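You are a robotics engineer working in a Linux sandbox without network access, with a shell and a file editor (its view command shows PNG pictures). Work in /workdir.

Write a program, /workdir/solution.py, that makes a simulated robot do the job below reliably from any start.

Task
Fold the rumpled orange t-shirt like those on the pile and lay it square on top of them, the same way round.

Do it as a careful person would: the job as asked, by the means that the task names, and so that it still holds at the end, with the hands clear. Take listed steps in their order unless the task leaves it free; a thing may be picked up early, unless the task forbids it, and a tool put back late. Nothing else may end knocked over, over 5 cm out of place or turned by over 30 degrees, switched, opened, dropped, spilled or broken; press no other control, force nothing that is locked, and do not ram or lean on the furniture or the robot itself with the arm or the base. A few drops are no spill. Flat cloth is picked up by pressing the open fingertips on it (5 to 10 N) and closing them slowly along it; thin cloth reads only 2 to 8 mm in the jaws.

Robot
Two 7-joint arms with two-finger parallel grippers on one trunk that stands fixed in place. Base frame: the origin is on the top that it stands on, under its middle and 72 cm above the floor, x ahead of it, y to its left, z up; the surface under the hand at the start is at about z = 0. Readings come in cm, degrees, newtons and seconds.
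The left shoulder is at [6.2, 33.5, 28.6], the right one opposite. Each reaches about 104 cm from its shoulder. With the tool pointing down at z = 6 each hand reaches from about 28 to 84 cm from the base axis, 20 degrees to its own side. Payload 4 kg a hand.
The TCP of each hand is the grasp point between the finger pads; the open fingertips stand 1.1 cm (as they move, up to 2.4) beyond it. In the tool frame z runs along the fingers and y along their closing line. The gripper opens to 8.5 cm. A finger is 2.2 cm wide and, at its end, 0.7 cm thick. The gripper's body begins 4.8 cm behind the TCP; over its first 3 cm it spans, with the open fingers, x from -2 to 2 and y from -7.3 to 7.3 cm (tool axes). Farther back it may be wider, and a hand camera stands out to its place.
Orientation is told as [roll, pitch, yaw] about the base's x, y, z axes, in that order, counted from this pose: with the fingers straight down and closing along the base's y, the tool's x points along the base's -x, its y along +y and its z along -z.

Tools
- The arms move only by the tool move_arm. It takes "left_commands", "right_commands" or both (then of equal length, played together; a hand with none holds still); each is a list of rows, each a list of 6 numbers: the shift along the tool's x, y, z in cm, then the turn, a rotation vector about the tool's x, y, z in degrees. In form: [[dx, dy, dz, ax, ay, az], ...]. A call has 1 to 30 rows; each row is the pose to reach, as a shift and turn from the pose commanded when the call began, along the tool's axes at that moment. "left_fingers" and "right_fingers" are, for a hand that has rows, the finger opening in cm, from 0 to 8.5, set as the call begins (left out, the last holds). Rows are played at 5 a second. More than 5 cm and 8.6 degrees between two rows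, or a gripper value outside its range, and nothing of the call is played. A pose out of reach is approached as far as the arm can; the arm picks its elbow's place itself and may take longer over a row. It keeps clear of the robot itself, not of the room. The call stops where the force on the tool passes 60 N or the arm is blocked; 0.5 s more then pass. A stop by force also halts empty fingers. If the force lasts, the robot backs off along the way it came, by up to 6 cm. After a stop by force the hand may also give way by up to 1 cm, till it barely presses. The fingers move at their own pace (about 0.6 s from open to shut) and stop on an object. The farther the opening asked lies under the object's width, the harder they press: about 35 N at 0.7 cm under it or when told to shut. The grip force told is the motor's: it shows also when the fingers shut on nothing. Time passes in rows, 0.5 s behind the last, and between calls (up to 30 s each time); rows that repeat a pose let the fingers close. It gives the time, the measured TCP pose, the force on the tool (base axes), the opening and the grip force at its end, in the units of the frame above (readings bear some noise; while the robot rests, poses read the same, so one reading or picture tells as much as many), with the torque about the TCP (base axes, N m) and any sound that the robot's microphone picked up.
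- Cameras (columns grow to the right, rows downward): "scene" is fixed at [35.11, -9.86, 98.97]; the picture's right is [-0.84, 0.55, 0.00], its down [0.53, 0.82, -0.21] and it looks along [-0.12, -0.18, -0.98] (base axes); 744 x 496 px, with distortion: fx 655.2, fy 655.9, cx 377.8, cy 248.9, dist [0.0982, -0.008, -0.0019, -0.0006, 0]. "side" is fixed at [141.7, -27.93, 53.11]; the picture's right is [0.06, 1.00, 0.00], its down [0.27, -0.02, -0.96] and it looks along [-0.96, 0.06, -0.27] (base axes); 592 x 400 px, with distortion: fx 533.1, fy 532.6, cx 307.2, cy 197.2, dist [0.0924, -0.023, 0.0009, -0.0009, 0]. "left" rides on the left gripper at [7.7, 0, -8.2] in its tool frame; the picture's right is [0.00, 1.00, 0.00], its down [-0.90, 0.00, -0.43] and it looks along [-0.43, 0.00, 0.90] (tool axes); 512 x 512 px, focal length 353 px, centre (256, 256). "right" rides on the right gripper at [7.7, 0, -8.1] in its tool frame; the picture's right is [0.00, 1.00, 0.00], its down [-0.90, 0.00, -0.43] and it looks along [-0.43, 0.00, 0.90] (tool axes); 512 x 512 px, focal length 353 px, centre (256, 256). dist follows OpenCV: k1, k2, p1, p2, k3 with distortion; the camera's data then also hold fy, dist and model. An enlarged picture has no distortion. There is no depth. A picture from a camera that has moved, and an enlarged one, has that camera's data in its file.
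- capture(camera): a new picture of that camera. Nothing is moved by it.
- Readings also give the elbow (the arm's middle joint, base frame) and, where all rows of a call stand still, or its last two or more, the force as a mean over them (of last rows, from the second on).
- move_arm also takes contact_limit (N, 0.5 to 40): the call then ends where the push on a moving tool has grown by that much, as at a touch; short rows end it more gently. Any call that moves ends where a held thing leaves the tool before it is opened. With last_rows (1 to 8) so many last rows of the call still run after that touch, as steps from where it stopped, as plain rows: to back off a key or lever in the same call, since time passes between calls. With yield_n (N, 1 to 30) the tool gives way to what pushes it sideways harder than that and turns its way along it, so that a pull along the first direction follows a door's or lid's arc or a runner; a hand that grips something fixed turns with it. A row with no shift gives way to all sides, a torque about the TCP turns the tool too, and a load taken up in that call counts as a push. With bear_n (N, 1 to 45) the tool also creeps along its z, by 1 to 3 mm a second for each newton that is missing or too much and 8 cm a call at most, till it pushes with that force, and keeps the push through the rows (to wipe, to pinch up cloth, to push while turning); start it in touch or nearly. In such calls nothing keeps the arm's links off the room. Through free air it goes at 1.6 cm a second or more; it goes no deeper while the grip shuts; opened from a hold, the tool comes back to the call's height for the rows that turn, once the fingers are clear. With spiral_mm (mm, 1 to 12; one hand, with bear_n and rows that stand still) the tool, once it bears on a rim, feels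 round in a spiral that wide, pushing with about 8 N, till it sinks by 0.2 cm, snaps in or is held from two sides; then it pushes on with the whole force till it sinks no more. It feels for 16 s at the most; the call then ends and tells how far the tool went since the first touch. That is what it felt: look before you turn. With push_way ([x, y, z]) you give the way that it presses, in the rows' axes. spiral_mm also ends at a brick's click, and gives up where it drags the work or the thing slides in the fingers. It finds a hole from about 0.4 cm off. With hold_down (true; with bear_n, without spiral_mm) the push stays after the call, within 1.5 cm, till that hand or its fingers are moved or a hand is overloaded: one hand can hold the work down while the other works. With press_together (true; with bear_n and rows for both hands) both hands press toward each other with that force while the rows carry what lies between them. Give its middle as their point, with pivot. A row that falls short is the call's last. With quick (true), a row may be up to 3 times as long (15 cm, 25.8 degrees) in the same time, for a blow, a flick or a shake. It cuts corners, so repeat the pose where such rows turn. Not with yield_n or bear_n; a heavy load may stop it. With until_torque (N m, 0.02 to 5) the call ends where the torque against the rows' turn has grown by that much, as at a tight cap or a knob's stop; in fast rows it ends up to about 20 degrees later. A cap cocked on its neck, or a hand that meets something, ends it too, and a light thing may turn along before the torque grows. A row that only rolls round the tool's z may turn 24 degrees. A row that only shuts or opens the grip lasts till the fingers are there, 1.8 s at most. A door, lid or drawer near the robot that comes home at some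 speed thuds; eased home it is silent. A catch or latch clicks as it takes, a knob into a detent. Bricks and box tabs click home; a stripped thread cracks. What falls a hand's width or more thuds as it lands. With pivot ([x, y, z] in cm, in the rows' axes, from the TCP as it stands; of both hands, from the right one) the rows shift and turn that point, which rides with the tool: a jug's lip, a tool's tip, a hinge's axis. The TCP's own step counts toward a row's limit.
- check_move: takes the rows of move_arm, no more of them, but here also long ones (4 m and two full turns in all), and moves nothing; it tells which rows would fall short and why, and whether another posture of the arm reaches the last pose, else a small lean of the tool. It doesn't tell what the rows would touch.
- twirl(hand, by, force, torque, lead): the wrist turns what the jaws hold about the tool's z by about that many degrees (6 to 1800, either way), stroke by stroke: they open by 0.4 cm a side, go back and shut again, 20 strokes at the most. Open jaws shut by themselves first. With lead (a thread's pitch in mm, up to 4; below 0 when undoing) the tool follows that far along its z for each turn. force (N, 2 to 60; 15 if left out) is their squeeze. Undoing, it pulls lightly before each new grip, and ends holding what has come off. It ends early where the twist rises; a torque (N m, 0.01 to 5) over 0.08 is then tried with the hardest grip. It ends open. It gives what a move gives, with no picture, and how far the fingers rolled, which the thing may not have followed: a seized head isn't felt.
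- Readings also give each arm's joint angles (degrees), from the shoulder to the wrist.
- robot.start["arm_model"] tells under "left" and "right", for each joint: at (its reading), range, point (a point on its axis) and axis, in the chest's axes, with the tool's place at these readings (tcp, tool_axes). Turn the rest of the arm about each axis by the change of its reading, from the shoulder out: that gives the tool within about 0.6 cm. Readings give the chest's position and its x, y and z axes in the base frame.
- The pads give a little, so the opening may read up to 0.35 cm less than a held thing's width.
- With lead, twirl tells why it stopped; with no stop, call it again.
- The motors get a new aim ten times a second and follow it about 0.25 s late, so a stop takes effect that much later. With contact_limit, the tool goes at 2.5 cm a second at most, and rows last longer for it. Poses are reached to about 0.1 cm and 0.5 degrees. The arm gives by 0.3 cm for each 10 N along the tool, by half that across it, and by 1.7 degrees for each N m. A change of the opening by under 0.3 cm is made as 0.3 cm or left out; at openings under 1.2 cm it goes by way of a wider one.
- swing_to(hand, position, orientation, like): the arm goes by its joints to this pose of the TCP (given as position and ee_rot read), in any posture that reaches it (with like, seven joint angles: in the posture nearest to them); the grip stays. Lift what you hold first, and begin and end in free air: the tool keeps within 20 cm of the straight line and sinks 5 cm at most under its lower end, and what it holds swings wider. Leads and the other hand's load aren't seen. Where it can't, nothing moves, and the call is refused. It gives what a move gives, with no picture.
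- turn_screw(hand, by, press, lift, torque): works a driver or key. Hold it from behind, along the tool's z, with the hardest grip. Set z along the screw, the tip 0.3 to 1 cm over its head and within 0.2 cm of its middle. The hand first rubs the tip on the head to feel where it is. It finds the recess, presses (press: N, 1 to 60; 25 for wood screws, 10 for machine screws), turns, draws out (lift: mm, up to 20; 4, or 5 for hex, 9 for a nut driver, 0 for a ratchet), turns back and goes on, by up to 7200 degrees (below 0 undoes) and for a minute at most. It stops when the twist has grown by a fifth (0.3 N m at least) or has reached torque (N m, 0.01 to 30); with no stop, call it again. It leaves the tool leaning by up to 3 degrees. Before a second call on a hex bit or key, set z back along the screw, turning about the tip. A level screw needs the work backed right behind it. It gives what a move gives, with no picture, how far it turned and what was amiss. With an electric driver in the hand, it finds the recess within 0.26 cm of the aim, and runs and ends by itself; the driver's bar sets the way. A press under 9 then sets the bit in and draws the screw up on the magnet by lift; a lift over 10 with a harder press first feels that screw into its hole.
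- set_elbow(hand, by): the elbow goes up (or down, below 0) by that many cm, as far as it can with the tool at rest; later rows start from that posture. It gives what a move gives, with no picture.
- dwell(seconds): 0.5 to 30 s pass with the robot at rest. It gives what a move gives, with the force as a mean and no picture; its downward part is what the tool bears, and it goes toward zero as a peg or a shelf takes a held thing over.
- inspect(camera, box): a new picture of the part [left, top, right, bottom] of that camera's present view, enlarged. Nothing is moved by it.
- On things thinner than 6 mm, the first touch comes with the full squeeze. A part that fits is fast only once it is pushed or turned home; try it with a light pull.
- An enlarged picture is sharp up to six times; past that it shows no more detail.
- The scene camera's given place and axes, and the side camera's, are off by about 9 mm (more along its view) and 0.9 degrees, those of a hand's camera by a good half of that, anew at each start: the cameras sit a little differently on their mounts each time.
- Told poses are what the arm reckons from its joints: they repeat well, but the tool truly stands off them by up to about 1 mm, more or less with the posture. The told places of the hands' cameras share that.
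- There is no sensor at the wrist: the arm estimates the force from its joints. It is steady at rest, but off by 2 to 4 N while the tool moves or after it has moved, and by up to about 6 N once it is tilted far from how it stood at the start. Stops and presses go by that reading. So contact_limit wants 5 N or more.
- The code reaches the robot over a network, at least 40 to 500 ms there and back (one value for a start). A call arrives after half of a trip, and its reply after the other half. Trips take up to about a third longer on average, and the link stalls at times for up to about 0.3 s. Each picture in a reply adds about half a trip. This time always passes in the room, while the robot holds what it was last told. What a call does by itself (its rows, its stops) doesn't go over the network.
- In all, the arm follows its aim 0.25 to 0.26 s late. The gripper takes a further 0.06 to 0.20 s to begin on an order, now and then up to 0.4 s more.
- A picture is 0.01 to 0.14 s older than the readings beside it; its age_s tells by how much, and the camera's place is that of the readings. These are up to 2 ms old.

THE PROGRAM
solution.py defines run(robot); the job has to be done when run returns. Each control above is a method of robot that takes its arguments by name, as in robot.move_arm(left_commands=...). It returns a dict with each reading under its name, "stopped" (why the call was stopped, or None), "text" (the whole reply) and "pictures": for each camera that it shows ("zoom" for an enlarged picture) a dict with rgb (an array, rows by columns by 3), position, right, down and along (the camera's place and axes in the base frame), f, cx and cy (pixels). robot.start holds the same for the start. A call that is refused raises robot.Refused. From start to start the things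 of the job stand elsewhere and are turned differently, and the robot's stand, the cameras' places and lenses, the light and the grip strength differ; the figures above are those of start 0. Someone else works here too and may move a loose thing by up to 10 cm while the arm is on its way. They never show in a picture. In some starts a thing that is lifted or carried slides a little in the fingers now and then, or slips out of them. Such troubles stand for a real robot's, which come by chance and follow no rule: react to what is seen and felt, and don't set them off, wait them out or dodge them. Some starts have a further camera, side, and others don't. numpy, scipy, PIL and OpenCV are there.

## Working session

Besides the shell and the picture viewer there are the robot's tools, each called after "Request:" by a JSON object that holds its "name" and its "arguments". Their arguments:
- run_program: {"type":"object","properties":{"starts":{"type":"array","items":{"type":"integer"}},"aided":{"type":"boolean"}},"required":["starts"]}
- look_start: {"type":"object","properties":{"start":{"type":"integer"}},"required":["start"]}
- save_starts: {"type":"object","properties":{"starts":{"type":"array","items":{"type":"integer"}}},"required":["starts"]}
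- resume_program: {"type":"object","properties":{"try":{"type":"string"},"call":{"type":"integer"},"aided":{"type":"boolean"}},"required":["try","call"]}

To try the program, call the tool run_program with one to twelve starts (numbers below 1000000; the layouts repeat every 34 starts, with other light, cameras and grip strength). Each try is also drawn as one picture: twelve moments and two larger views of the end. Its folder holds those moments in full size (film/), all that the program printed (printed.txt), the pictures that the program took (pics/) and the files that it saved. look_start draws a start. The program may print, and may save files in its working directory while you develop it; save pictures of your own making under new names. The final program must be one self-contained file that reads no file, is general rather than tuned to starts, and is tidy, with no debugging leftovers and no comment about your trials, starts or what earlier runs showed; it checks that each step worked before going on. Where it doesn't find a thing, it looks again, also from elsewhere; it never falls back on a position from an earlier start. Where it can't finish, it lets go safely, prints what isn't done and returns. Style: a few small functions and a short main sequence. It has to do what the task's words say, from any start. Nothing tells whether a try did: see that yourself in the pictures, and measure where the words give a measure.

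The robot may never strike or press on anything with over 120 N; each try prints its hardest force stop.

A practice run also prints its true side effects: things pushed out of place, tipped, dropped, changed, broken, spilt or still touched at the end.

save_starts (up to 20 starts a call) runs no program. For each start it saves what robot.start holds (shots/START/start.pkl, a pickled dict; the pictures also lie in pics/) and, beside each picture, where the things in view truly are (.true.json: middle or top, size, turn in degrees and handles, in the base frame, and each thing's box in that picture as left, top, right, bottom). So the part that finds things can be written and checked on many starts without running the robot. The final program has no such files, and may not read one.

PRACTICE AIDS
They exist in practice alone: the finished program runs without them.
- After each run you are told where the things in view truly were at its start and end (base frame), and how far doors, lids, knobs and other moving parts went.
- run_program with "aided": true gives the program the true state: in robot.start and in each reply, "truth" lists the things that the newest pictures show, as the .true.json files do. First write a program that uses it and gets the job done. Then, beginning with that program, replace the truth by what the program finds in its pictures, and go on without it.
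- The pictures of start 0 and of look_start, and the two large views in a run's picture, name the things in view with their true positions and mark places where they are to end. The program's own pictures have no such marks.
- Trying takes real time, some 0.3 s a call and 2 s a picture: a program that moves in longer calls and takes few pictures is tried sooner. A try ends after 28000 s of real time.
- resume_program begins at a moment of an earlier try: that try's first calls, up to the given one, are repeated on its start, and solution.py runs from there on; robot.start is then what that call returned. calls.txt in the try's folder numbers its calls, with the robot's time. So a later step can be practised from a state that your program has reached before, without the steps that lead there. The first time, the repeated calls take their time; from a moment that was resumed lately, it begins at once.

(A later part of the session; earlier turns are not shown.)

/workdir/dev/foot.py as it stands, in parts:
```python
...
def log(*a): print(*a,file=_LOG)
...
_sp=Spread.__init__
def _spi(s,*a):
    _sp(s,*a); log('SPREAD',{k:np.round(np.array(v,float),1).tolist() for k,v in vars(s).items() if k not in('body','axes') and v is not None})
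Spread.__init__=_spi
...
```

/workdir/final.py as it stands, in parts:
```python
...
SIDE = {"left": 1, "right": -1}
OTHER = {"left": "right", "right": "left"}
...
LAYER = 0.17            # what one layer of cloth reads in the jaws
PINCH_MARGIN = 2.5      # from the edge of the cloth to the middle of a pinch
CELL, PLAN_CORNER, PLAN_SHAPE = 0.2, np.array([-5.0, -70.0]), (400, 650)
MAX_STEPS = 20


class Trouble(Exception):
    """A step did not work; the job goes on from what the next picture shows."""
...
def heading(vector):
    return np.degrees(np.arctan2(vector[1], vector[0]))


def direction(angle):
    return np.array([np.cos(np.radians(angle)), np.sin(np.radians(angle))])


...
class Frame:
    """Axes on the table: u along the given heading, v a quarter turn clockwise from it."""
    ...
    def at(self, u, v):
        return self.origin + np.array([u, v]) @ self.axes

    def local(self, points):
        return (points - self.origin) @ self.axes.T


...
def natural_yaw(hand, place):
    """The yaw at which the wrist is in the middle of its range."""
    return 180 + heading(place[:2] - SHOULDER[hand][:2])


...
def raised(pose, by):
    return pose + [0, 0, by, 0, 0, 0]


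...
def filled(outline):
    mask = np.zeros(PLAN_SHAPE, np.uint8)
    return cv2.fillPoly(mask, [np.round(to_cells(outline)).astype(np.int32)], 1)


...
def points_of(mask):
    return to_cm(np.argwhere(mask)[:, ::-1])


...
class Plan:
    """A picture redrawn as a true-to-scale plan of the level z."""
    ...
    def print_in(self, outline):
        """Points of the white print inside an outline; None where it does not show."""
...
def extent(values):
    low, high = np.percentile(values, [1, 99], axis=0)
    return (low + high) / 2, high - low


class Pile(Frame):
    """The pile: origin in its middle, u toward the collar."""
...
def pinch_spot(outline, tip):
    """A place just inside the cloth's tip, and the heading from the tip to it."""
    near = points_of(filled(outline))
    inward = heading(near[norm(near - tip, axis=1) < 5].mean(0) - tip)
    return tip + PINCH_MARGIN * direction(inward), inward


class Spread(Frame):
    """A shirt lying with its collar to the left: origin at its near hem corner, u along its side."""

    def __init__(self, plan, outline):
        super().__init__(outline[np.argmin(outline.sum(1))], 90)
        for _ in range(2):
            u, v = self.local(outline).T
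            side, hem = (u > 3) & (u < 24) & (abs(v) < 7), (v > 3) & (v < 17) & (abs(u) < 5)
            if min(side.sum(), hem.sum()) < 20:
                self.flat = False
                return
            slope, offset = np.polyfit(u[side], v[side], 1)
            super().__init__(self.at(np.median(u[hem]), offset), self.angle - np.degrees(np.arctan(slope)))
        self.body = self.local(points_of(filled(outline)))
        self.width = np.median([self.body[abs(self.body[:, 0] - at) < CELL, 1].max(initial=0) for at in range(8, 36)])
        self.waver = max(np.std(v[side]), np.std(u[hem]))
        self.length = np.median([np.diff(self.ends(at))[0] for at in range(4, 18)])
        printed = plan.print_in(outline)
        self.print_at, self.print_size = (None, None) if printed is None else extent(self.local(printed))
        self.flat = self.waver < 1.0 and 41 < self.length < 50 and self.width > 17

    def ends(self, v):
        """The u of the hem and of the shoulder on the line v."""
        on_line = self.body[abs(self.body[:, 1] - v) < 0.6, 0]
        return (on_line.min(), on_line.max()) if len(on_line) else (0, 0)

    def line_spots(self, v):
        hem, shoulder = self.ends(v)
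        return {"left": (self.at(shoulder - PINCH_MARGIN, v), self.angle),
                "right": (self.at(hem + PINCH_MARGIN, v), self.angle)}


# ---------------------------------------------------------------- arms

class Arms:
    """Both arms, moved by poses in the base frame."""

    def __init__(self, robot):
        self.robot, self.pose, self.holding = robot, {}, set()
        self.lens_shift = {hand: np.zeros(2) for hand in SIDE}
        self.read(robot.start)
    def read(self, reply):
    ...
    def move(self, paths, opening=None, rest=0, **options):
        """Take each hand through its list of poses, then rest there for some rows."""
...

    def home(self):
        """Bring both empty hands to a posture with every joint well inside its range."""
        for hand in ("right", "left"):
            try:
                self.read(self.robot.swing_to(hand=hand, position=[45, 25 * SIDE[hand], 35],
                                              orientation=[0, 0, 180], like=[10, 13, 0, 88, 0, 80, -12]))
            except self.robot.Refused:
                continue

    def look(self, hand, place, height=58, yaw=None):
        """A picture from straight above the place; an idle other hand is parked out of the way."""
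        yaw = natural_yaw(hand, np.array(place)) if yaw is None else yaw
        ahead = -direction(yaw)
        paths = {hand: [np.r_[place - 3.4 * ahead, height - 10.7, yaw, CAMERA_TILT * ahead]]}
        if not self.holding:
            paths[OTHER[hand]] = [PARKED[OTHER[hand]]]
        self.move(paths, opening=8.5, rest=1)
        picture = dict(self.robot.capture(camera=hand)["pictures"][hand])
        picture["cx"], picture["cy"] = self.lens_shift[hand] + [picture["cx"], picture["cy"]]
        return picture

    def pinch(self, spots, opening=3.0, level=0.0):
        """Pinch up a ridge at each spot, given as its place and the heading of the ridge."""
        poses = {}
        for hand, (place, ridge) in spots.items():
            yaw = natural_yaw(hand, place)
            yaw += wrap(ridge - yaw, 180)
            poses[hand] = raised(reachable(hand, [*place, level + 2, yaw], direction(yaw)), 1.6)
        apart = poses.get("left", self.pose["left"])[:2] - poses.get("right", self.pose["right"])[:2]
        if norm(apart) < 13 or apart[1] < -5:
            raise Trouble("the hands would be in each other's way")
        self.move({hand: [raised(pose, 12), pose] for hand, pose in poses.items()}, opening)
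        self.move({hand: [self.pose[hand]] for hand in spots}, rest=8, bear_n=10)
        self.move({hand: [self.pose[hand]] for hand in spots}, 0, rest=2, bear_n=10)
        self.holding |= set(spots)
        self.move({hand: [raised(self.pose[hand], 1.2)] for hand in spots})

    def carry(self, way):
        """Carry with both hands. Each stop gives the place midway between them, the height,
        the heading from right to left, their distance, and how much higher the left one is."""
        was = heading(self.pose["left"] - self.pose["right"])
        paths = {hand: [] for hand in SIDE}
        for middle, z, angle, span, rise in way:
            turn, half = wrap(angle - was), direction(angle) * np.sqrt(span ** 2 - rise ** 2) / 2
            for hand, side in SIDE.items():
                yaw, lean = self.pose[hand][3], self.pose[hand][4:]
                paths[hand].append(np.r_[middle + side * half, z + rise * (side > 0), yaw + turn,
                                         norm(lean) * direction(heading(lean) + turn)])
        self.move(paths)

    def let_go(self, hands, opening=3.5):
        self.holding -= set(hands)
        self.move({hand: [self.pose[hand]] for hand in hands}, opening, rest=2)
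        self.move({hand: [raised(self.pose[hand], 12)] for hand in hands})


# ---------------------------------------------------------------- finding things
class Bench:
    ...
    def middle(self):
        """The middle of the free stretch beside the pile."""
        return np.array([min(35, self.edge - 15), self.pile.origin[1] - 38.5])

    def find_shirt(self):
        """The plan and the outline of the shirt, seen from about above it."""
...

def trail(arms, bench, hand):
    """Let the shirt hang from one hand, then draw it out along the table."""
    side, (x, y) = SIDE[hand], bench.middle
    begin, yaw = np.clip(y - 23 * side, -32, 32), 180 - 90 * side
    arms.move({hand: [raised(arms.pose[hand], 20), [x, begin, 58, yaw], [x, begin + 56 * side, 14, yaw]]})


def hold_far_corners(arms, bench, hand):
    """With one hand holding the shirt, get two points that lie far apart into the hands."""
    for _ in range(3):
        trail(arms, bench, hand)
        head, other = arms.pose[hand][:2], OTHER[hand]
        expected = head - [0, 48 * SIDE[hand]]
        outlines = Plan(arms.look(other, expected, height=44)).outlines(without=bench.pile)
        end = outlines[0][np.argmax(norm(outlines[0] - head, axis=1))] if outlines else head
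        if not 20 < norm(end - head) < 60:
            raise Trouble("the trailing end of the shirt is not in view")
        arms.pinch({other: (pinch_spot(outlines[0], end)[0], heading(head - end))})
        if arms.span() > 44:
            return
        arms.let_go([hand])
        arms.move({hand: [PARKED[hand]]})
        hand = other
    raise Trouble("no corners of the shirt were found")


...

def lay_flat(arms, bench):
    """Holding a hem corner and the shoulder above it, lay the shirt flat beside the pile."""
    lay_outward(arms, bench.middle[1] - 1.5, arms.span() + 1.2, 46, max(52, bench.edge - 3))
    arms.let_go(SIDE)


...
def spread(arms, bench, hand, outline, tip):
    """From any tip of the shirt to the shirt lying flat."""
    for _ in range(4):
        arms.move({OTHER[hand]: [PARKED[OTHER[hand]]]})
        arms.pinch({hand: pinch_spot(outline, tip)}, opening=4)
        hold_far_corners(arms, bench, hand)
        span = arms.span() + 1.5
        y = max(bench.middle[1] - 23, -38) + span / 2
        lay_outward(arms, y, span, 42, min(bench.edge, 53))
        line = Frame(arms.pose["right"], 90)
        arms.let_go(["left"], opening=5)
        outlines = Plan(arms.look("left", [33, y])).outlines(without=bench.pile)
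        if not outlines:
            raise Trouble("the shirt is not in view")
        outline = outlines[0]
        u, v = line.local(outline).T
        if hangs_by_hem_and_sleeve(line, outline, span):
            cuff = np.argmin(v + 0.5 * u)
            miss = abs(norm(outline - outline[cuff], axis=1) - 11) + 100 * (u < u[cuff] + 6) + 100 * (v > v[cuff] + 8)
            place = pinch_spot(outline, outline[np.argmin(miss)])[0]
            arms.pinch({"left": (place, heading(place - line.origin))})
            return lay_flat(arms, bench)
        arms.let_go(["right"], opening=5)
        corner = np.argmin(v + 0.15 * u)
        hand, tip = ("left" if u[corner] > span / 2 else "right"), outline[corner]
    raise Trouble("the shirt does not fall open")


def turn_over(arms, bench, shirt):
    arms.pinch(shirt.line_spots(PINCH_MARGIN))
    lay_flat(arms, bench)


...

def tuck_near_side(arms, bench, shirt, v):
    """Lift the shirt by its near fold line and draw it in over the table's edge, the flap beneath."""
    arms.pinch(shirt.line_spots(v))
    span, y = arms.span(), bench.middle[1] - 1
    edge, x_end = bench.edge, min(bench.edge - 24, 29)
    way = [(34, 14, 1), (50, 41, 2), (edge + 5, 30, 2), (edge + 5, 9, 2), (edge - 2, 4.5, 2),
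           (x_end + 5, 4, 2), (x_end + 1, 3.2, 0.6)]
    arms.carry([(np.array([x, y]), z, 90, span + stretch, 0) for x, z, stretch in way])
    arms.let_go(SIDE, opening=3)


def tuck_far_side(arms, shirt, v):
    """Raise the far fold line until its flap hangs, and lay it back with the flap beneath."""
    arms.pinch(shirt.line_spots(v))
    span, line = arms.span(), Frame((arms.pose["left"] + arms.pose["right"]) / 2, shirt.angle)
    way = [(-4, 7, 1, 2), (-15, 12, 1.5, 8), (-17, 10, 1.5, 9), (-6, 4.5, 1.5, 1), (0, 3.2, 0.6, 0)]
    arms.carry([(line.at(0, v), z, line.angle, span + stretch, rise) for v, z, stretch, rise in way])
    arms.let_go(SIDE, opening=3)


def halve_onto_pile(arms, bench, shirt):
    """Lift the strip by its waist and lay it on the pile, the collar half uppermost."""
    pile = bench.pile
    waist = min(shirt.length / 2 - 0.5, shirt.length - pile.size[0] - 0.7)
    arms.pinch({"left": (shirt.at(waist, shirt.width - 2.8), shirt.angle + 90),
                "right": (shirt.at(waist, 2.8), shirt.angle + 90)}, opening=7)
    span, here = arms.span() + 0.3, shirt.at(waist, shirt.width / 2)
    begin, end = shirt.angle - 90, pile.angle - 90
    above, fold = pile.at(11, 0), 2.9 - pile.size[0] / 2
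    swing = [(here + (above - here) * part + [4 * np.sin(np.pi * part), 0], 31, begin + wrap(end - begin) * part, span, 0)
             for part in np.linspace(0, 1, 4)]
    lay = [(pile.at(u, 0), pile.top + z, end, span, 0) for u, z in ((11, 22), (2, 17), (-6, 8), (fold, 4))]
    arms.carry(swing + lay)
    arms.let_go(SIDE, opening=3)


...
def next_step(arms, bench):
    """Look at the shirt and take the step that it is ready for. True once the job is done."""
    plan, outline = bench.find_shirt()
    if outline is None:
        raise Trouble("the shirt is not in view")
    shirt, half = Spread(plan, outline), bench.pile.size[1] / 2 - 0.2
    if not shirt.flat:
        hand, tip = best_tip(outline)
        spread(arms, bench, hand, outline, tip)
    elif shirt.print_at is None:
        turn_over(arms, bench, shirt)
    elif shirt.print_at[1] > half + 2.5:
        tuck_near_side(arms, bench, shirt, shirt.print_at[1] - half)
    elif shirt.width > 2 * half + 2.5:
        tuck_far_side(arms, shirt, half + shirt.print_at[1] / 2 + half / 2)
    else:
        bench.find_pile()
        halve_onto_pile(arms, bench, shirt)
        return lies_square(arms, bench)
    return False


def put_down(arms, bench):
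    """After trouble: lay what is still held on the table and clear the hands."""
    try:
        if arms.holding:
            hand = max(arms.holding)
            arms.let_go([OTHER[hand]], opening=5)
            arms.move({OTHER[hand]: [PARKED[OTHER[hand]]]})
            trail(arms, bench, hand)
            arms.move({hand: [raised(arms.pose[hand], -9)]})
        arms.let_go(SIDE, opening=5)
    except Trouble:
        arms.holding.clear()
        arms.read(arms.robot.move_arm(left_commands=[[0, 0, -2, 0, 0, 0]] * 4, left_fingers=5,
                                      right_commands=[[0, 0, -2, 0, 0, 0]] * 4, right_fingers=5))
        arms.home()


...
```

View /workdir/dev/v.png

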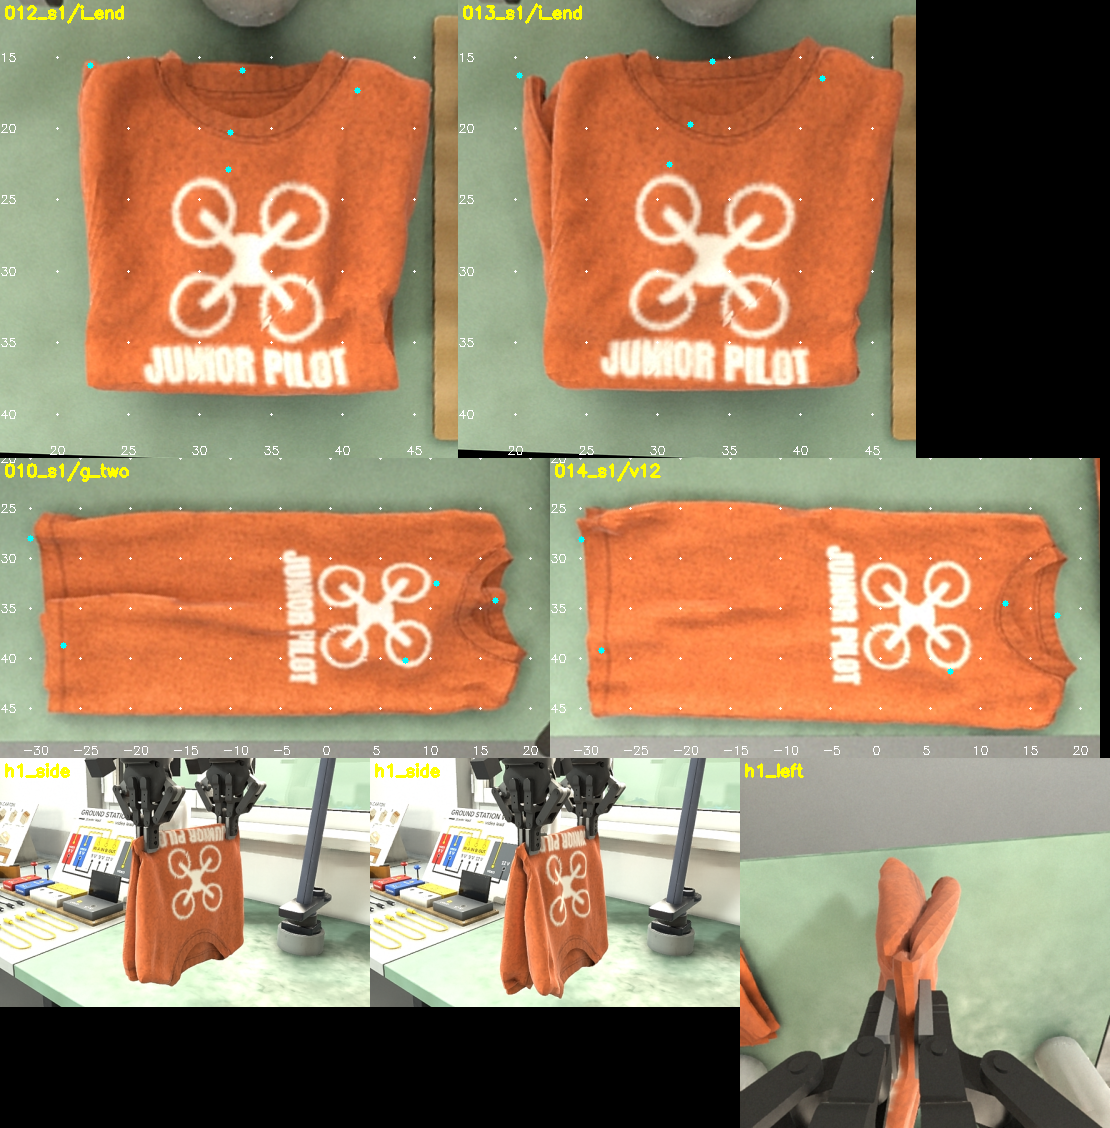

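```bash
cd /workdir; python3 - <<'E'
import re
t=0;R=0;seen=set();last=(0,0)
for l in open('runs/014_start5/log.txt'):
    m=re.match(r'\s+(\d+) [lr] .* t(\d+) r(\d+)',l)
    if m and m[1] not in seen: seen.add(m[1]); t=int(m[2]); R+=int(m[3])
    if l.startswith(('STEP','PINCH')): print(l[:28].strip(),t,R,end=' | ')
print(t,R)
E
python3 - <<'E'
s=open('/workdir/final.py').read()
# --- spread measure
a=s.index("class Spread(Frame):"); b=s.index("# ---------------------------------------------------------------- arms")
s=s[:a]+'''class Spread(Frame):
    """A shirt lying with its collar to the left: origin at its near hem corner, u along its side."""

    def __init__(self, plan, outline):
        super().__init__(outline[np.argmin(outline.sum(1))], 90)
        self.flat, self.chest, self.body = False, None, points_of(filled(outline))
        for _ in range(2):
            u, v = self.local(outline).T
            side, hem = (u > 3) & (u < 24) & (abs(v) < 7), (v > 3) & (v < 16) & (abs(u) < 5)
            if min(side.sum(), hem.sum()) < 20:
                return
            slope, offset = np.polyfit(u[side], v[side], 1)
            super().__init__(self.at(np.median(u[hem]), offset), self.angle - np.degrees(np.arctan(slope)))
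        self.width = np.median([np.ptp(self.chord(self.at(at, 0), self.angle - 90)) for at in range(8, 36, 2)])
        self.length = np.median([np.ptp(self.chord(self.at(0, at), self.angle)) for at in range(4, 16)])
        self.waver = max(np.std(v[side]), np.std(u[hem]))
        self.flat = self.waver < 0.7 and 43 < self.length < 50 and self.width > 16
        printed = plan.print_in(outline)
        if printed is not None:
            self.chest = chest_frame(printed, self.angle)
            self.print_at, self.print_size = self.local(self.chest.origin), extent(self.chest.local(printed))[1]
            self.flat &= abs(self.chest.angle - self.angle) < 9 and 28.5 < self.print_at[0] < 34

    def chord(self, point, angle):
        """How far the cloth reaches back and forth from the point along the heading."""
        u, v = Frame(point, angle).local(self.body).T
        return (u[abs(v) < 0.6].min(), u[abs(v) < 0.6].max()) if (abs(v) < 0.6).any() else (0, 0)

    def line_spots(self, by_hem, by_shoulder):
        """The pinches at both ends of the line through two points."""
        line = Frame(by_hem, heading(by_shoulder - by_hem))
        hem, shoulder = self.chord(line.origin, line.angle)
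        return {"left": (line.at(shoulder - PINCH_MARGIN, 0), line.angle),
                "right": (line.at(hem + PINCH_MARGIN, 0), line.angle)}


def chest_frame(printed, angle):
    """Axes in the middle of the print, u toward the collar, squared to the line of text below it."""
    chest = Frame(extent(printed)[0], angle)
    for _ in range(3):
        u, v = chest.local(printed).T
        text = u < np.percentile(u, 1) + 3
        angle += np.degrees(np.arctan(np.polyfit(v[text], u[text], 1)[0]))
        chest = Frame(chest.origin, angle)
        chest = Frame(chest.at(*extent(chest.local(printed))[0]), angle)
    return chest


'''+s[b:]
s=s.replace('''PINCH_MARGIN = 2.5 ''','''BODY_WIDTH = 32.0
FLARE = 2.2             # the tucked sides spread by about this much while the shirt hangs
PINCH_MARGIN = 2.5 ''')
# --- arms
s=s.replace('''    def home(self):
        """Bring both empty hands to a posture with every joint well inside its range."""
        for hand in ("right", "left"):
''','''    def home(self, hands=("right", "left")):
        """Bring empty hands to a posture with every joint well inside its range."""
        for hand in hands:
''')
s=s.replace('''        yaw = natural_yaw(hand, np.array(place)) if yaw is None else yaw
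''','''        if not self.holding and max(abs(self.reply[arm + "_joint angles"][2]) for arm in SIDE) > 80:
            self.move({"left": [[42, 25, 40, 180]], "right": [[42, -25, 40, 180]]})
            self.home()
        yaw = natural_yaw(hand, np.array(place)) if yaw is None else yaw
''')
s=s.replace('''    def home(self, hands=("right", "left")):
        """Bring empty hands to a posture with every joint well inside its range."""
        for hand in hands:
''','''    def home(self):
        """Bring both empty hands to a posture with every joint well inside its range."""
        for hand in ("right", "left"):
''')
s=s.replace("    def carry(self, way):","    def carry(self, way, **options):").replace('''direction(heading(lean) + turn)])
        self.move(paths)
''','''direction(heading(lean) + turn)])
        self.move(paths, **options)

    def lift_taut(self):
        """Lift what both hands hold and stretch it; gives their distance."""
        left, right = self.pose["left"], self.pose["right"]
        self.carry([((left + right)[:2] / 2, 24, heading(left - right), self.span() + 1.5, 0)])
        return self.span()
''')
a=s.index("def trail("); b=s.index("def lay_flat(")
s=s[:a]+'''def trail(arms, bench, hand):
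    """Let the shirt hang from one hand, then draw it out along the table."""
    side, (x, y) = SIDE[hand], bench.middle
    begin, yaw = np.clip(y - 23 * side, -32, 32), 180 - 90 * side
    arms.move({hand: [raised(arms.pose[hand], 20), [x, begin + 8 * side, 60, yaw], [x, begin, 60, yaw]]}, rest=4)
    arms.move({hand: [[x, begin + along * side, z, yaw] for along, z in ((14, 55), (36, 41), (57, 22))]})


def pinch_far_end(arms, bench, hand):
    """With the hand that is free, take the end of the shirt that trails farthest from the other."""
    head = arms.pose[OTHER[hand]][:2]
    outlines = Plan(arms.look(hand, head + [0, 42 * SIDE[hand]], height=44)).outlines(without=bench.pile)
    end = outlines[0][np.argmax(norm(outlines[0] - head, axis=1))] if outlines else head
    if not 18 < norm(end - head) < 58:
        raise Trouble("the trailing end of the shirt is not in view")
    arms.pinch({hand: (pinch_spot(outlines[0], end)[0], heading(head - end))}, opening=4)


def lay_outward(arms, y, span, height, x_end):
    """Let the shirt hang from both hands near the robot and lay it down away from it."""
    way = [(28, height), (17, height - 8), (19, height - 16), (x_end - 5, 8), (x_end, 4)]
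    arms.carry([(np.array([x, y]), z, 90, span, 0) for x, z in way])


'''+s[b:]
s=s.replace("bench.middle[1] - 1.5, arms.span() + 1.2, 46","bench.middle[1] - 2, arms.lift_taut(), 46")
s=s.replace('''        hold_far_corners(arms, bench, hand)
        span = arms.span() + 1.5
        y = max(bench.middle[1] - 23, -38) + span / 2
''','''        trail(arms, bench, hand)
        pinch_far_end(arms, bench, OTHER[hand])
        span = arms.lift_taut()
        y = max(bench.middle[1] - 24, -42) + span / 2
''')
s=s.replace('''arms.pinch({"left": (place, heading(place - line.origin))})''','''arms.pinch({"left": (place, heading(place - line.origin))}, opening=4.5)''')
s=s.replace("    arms.pinch(shirt.line_spots(PINCH_MARGIN))\n","    arms.pinch(shirt.line_spots(shirt.at(0, PINCH_MARGIN), shirt.at(40, PINCH_MARGIN)), opening=4)\n")
s=s.replace("def tuck_near_side(arms, bench, shirt, v):","def tuck_near_side(arms, bench, shirt, half):")
s=s.replace('''    arms.pinch(shirt.line_spots(v))
    span, y = arms.span(), bench.middle[1] - 1
''','''    arms.pinch(shirt.line_spots(shirt.at(2, BODY_WIDTH / 2 - half), shirt.chest.at(10, -half)))
    span, y = arms.span(), bench.middle[1] - 2
''')
s=s.replace("def tuck_far_side(arms, shirt, v):","def tuck_far_side(arms, shirt, half):")
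s=s.replace('''    arms.pinch(shirt.line_spots(v))
    span, line = arms.span(), Frame((arms.pose["left"] + arms.pose["right"]) / 2, shirt.angle)
''','''    near = -shirt.chord(shirt.chest.at(8, 0), shirt.chest.angle - 90)[0]
    arms.pinch(shirt.line_spots(shirt.at(2, 2 * half), shirt.chest.at(10, half - (near - half) / 2)))
    left, right = arms.pose["left"], arms.pose["right"]
    span, line = arms.span(), Frame((left + right) / 2, heading(left - right))
''')
s=s.replace("bench.pile.size[1] / 2 - 0.2","(bench.pile.size[1] - FLARE) / 2")
s=s.replace('''    elif shirt.print_at is None:''','''    elif shirt.chest is None:''')
s=s.replace("tuck_near_side(arms, bench, shirt, shirt.print_at[1] - half)","tuck_near_side(arms, bench, shirt, half)")
s=s.replace("tuck_far_side(arms, shirt, half + shirt.print_at[1] / 2 + half / 2)","tuck_far_side(arms, shirt, half)")
s=s.replace('''            arms.move({hand: [raised(arms.pose[hand], -9)]})
''','''            arms.move({hand: [[*bench.middle + [6, 18 * SIDE[hand]], 9, arms.pose[hand][3]]]})
''')
s=s.replace('''    plan, outline = bench.find_shirt()
    if outline is None:
        raise Trouble("the shirt is not in view")
''','''    plan, outline = bench.find_shirt()
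    if outline is None:
        return True
''')
s=s.replace("shirt.width - 2.8","shirt.width - WAIST_MARGIN").replace("shirt.at(waist, 2.8)","shirt.at(waist, WAIST_MARGIN)").replace("MAX_STEPS = 20","MAX_STEPS = 20\nWAIST_MARGIN = 2.6")
s=s.replace("norm(apart) < 13","norm(apart) < 12.5")
open('/workdir/final.py','w').write(s)
f=open('/workdir/dev/foot.py').read()
f=f.replace("_sp(s,*a); log('SPREAD',{","_sp(s,*a); log('SPREAD',s.chest and round(s.chest.angle,1),{").replace("not in('body','axes')","not in('body','axes','chest')")
open('/workdir/dev/foot.py','w').write(f)
E
cat > dev/t2.py <<'E'
import sys,glob,pickle,re; sys.path.insert(0,'/workdir')
from final import *
np.set_printoptions(precision=1,suppress=True,linewidth=200)
for d in sorted(glob.glob(f'runs/{sys.argv[1]}*')):
    p=None
    for l in open(d+'/log.txt'):
        if l.startswith('PILE'): q=[float(v) for v in re.findall(r'-?[\d.]+',l)[:6]]; p=Pile(q[:2],q[2],np.array(q[3:5]),q[5])
        if l.startswith('LOOK'): name=l.split()[1]
        if l.startswith('SPREAD'):
            pic,t=pickle.load(open(f'{d}/{name}.pkl','rb')); plan=Plan(pic); s=Spread(plan,plan.outlines(without=p)[0])
            if getattr(s,'length',0)>38: print(d[5:],name,int(s.flat),'a%.1f w%.1f l%.1f wav%.2f'%(s.angle,s.width,s.length,s.waver),s.chest and ('%.1f'%s.chest.angle,s.print_at,s.print_size,t and s.chest.local(np.array(t['neck'][:2]))))
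E
python3 dev/t2.py 014
```

```text
STEP spread call 15 34 42 | PINCH {'left': ([25.7, -4.2] 48 196 | PINCH {'right': ([29.1, -21. 72 466 | STEP hangs_by_hem_and_sleeve 84 578 | PINCH {'left': ([24.5, -8.1] 96 719 | STEP lay_flat call 37 96 719 | STEP tuck_near_side call 42 110 796 | PINCH {'left': ([24.2, 8.5], 120 840 | STEP tuck_far_side call 51 134 927 | PINCH {'left': ([49.7, 10.1] 148 1031 | STEP halve_onto_pile call 62 162 1119 | PINCH {'left': ([47.2, -11.1 175 1230 | STEP lies_square call 70 186 1348 | 191 1352
014_start1 v10 1 a83.4 w27.8 l46.6 wav0.17 ('85.5', array([31.1, 14.3]), array([13.6, 13.5]), array([15.5,  0.2]))
014_start1 v11 1 a88.4 w24.0 l47.2 wav0.41 ('94.0', array([31.1,  9.9]), array([13.9, 13.1]), array([15.8,  0.7]))
014_start1 v12 1 a88.8 w21.2 l47.7 wav0.28 ('93.3', array([31.5, 10.4]), array([13.8, 12.9]), array([15.7,  1.3]))
014_start20 v12 1 a83.6 w32.1 l45.8 wav0.12 ('87.1', array([30.7, 13.7]), array([13.5, 12.9]), array([15.4,  0.6]))
014_start20 v13 1 a89.7 w25.0 l46.1 wav0.39 ('96.2', array([30.2,  9.9]), array([13.7, 13. ]), array([15.7,  1. ]))
014_start20 v14 1 a90.4 w20.4 l46.6 wav0.33 ('97.4', array([30.6,  9.8]), array([13.6, 12.3]), array([15.7,  2. ]))
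014_start5 v09 1 a87.6 w34.0 l46.9 wav0.20 ('88.7', array([30.7, 15. ]), array([13.4, 12.8]), array([16.4,  2.3]))
014_start5 v10 1 a89.6 w25.6 l47.7 wav0.32 ('90.8', array([30.8, 11.8]), array([13.8, 13. ]), array([16.9,  0.8]))
014_start5 v11 1 a88.9 w21.2 l47.3 wav0.27 ('91.9', array([31. , 12.1]), array([14. , 12.4]), array([16.4,  1.3]))
014_start9 v10 1 a82.2 w32.0 l43.3 wav0.63 ('86.0', array([29.5, 12.7]), array([13.3, 13.1]), array([14.5,  1.9]))
014_start9 v11 0 a79.1 w29.4 l46.1 wav0.93 ('95.7', array([29.4,  8.3]), array([13.6, 11.7]), array([15.5,  0.1]))
014_start9 v12 0 a82.4 w20.8 l47.5 wav0.56 ('94.9', array([30.6,  8.9]), array([14.4, 10.8]), array([15.6,  1. ]))
```

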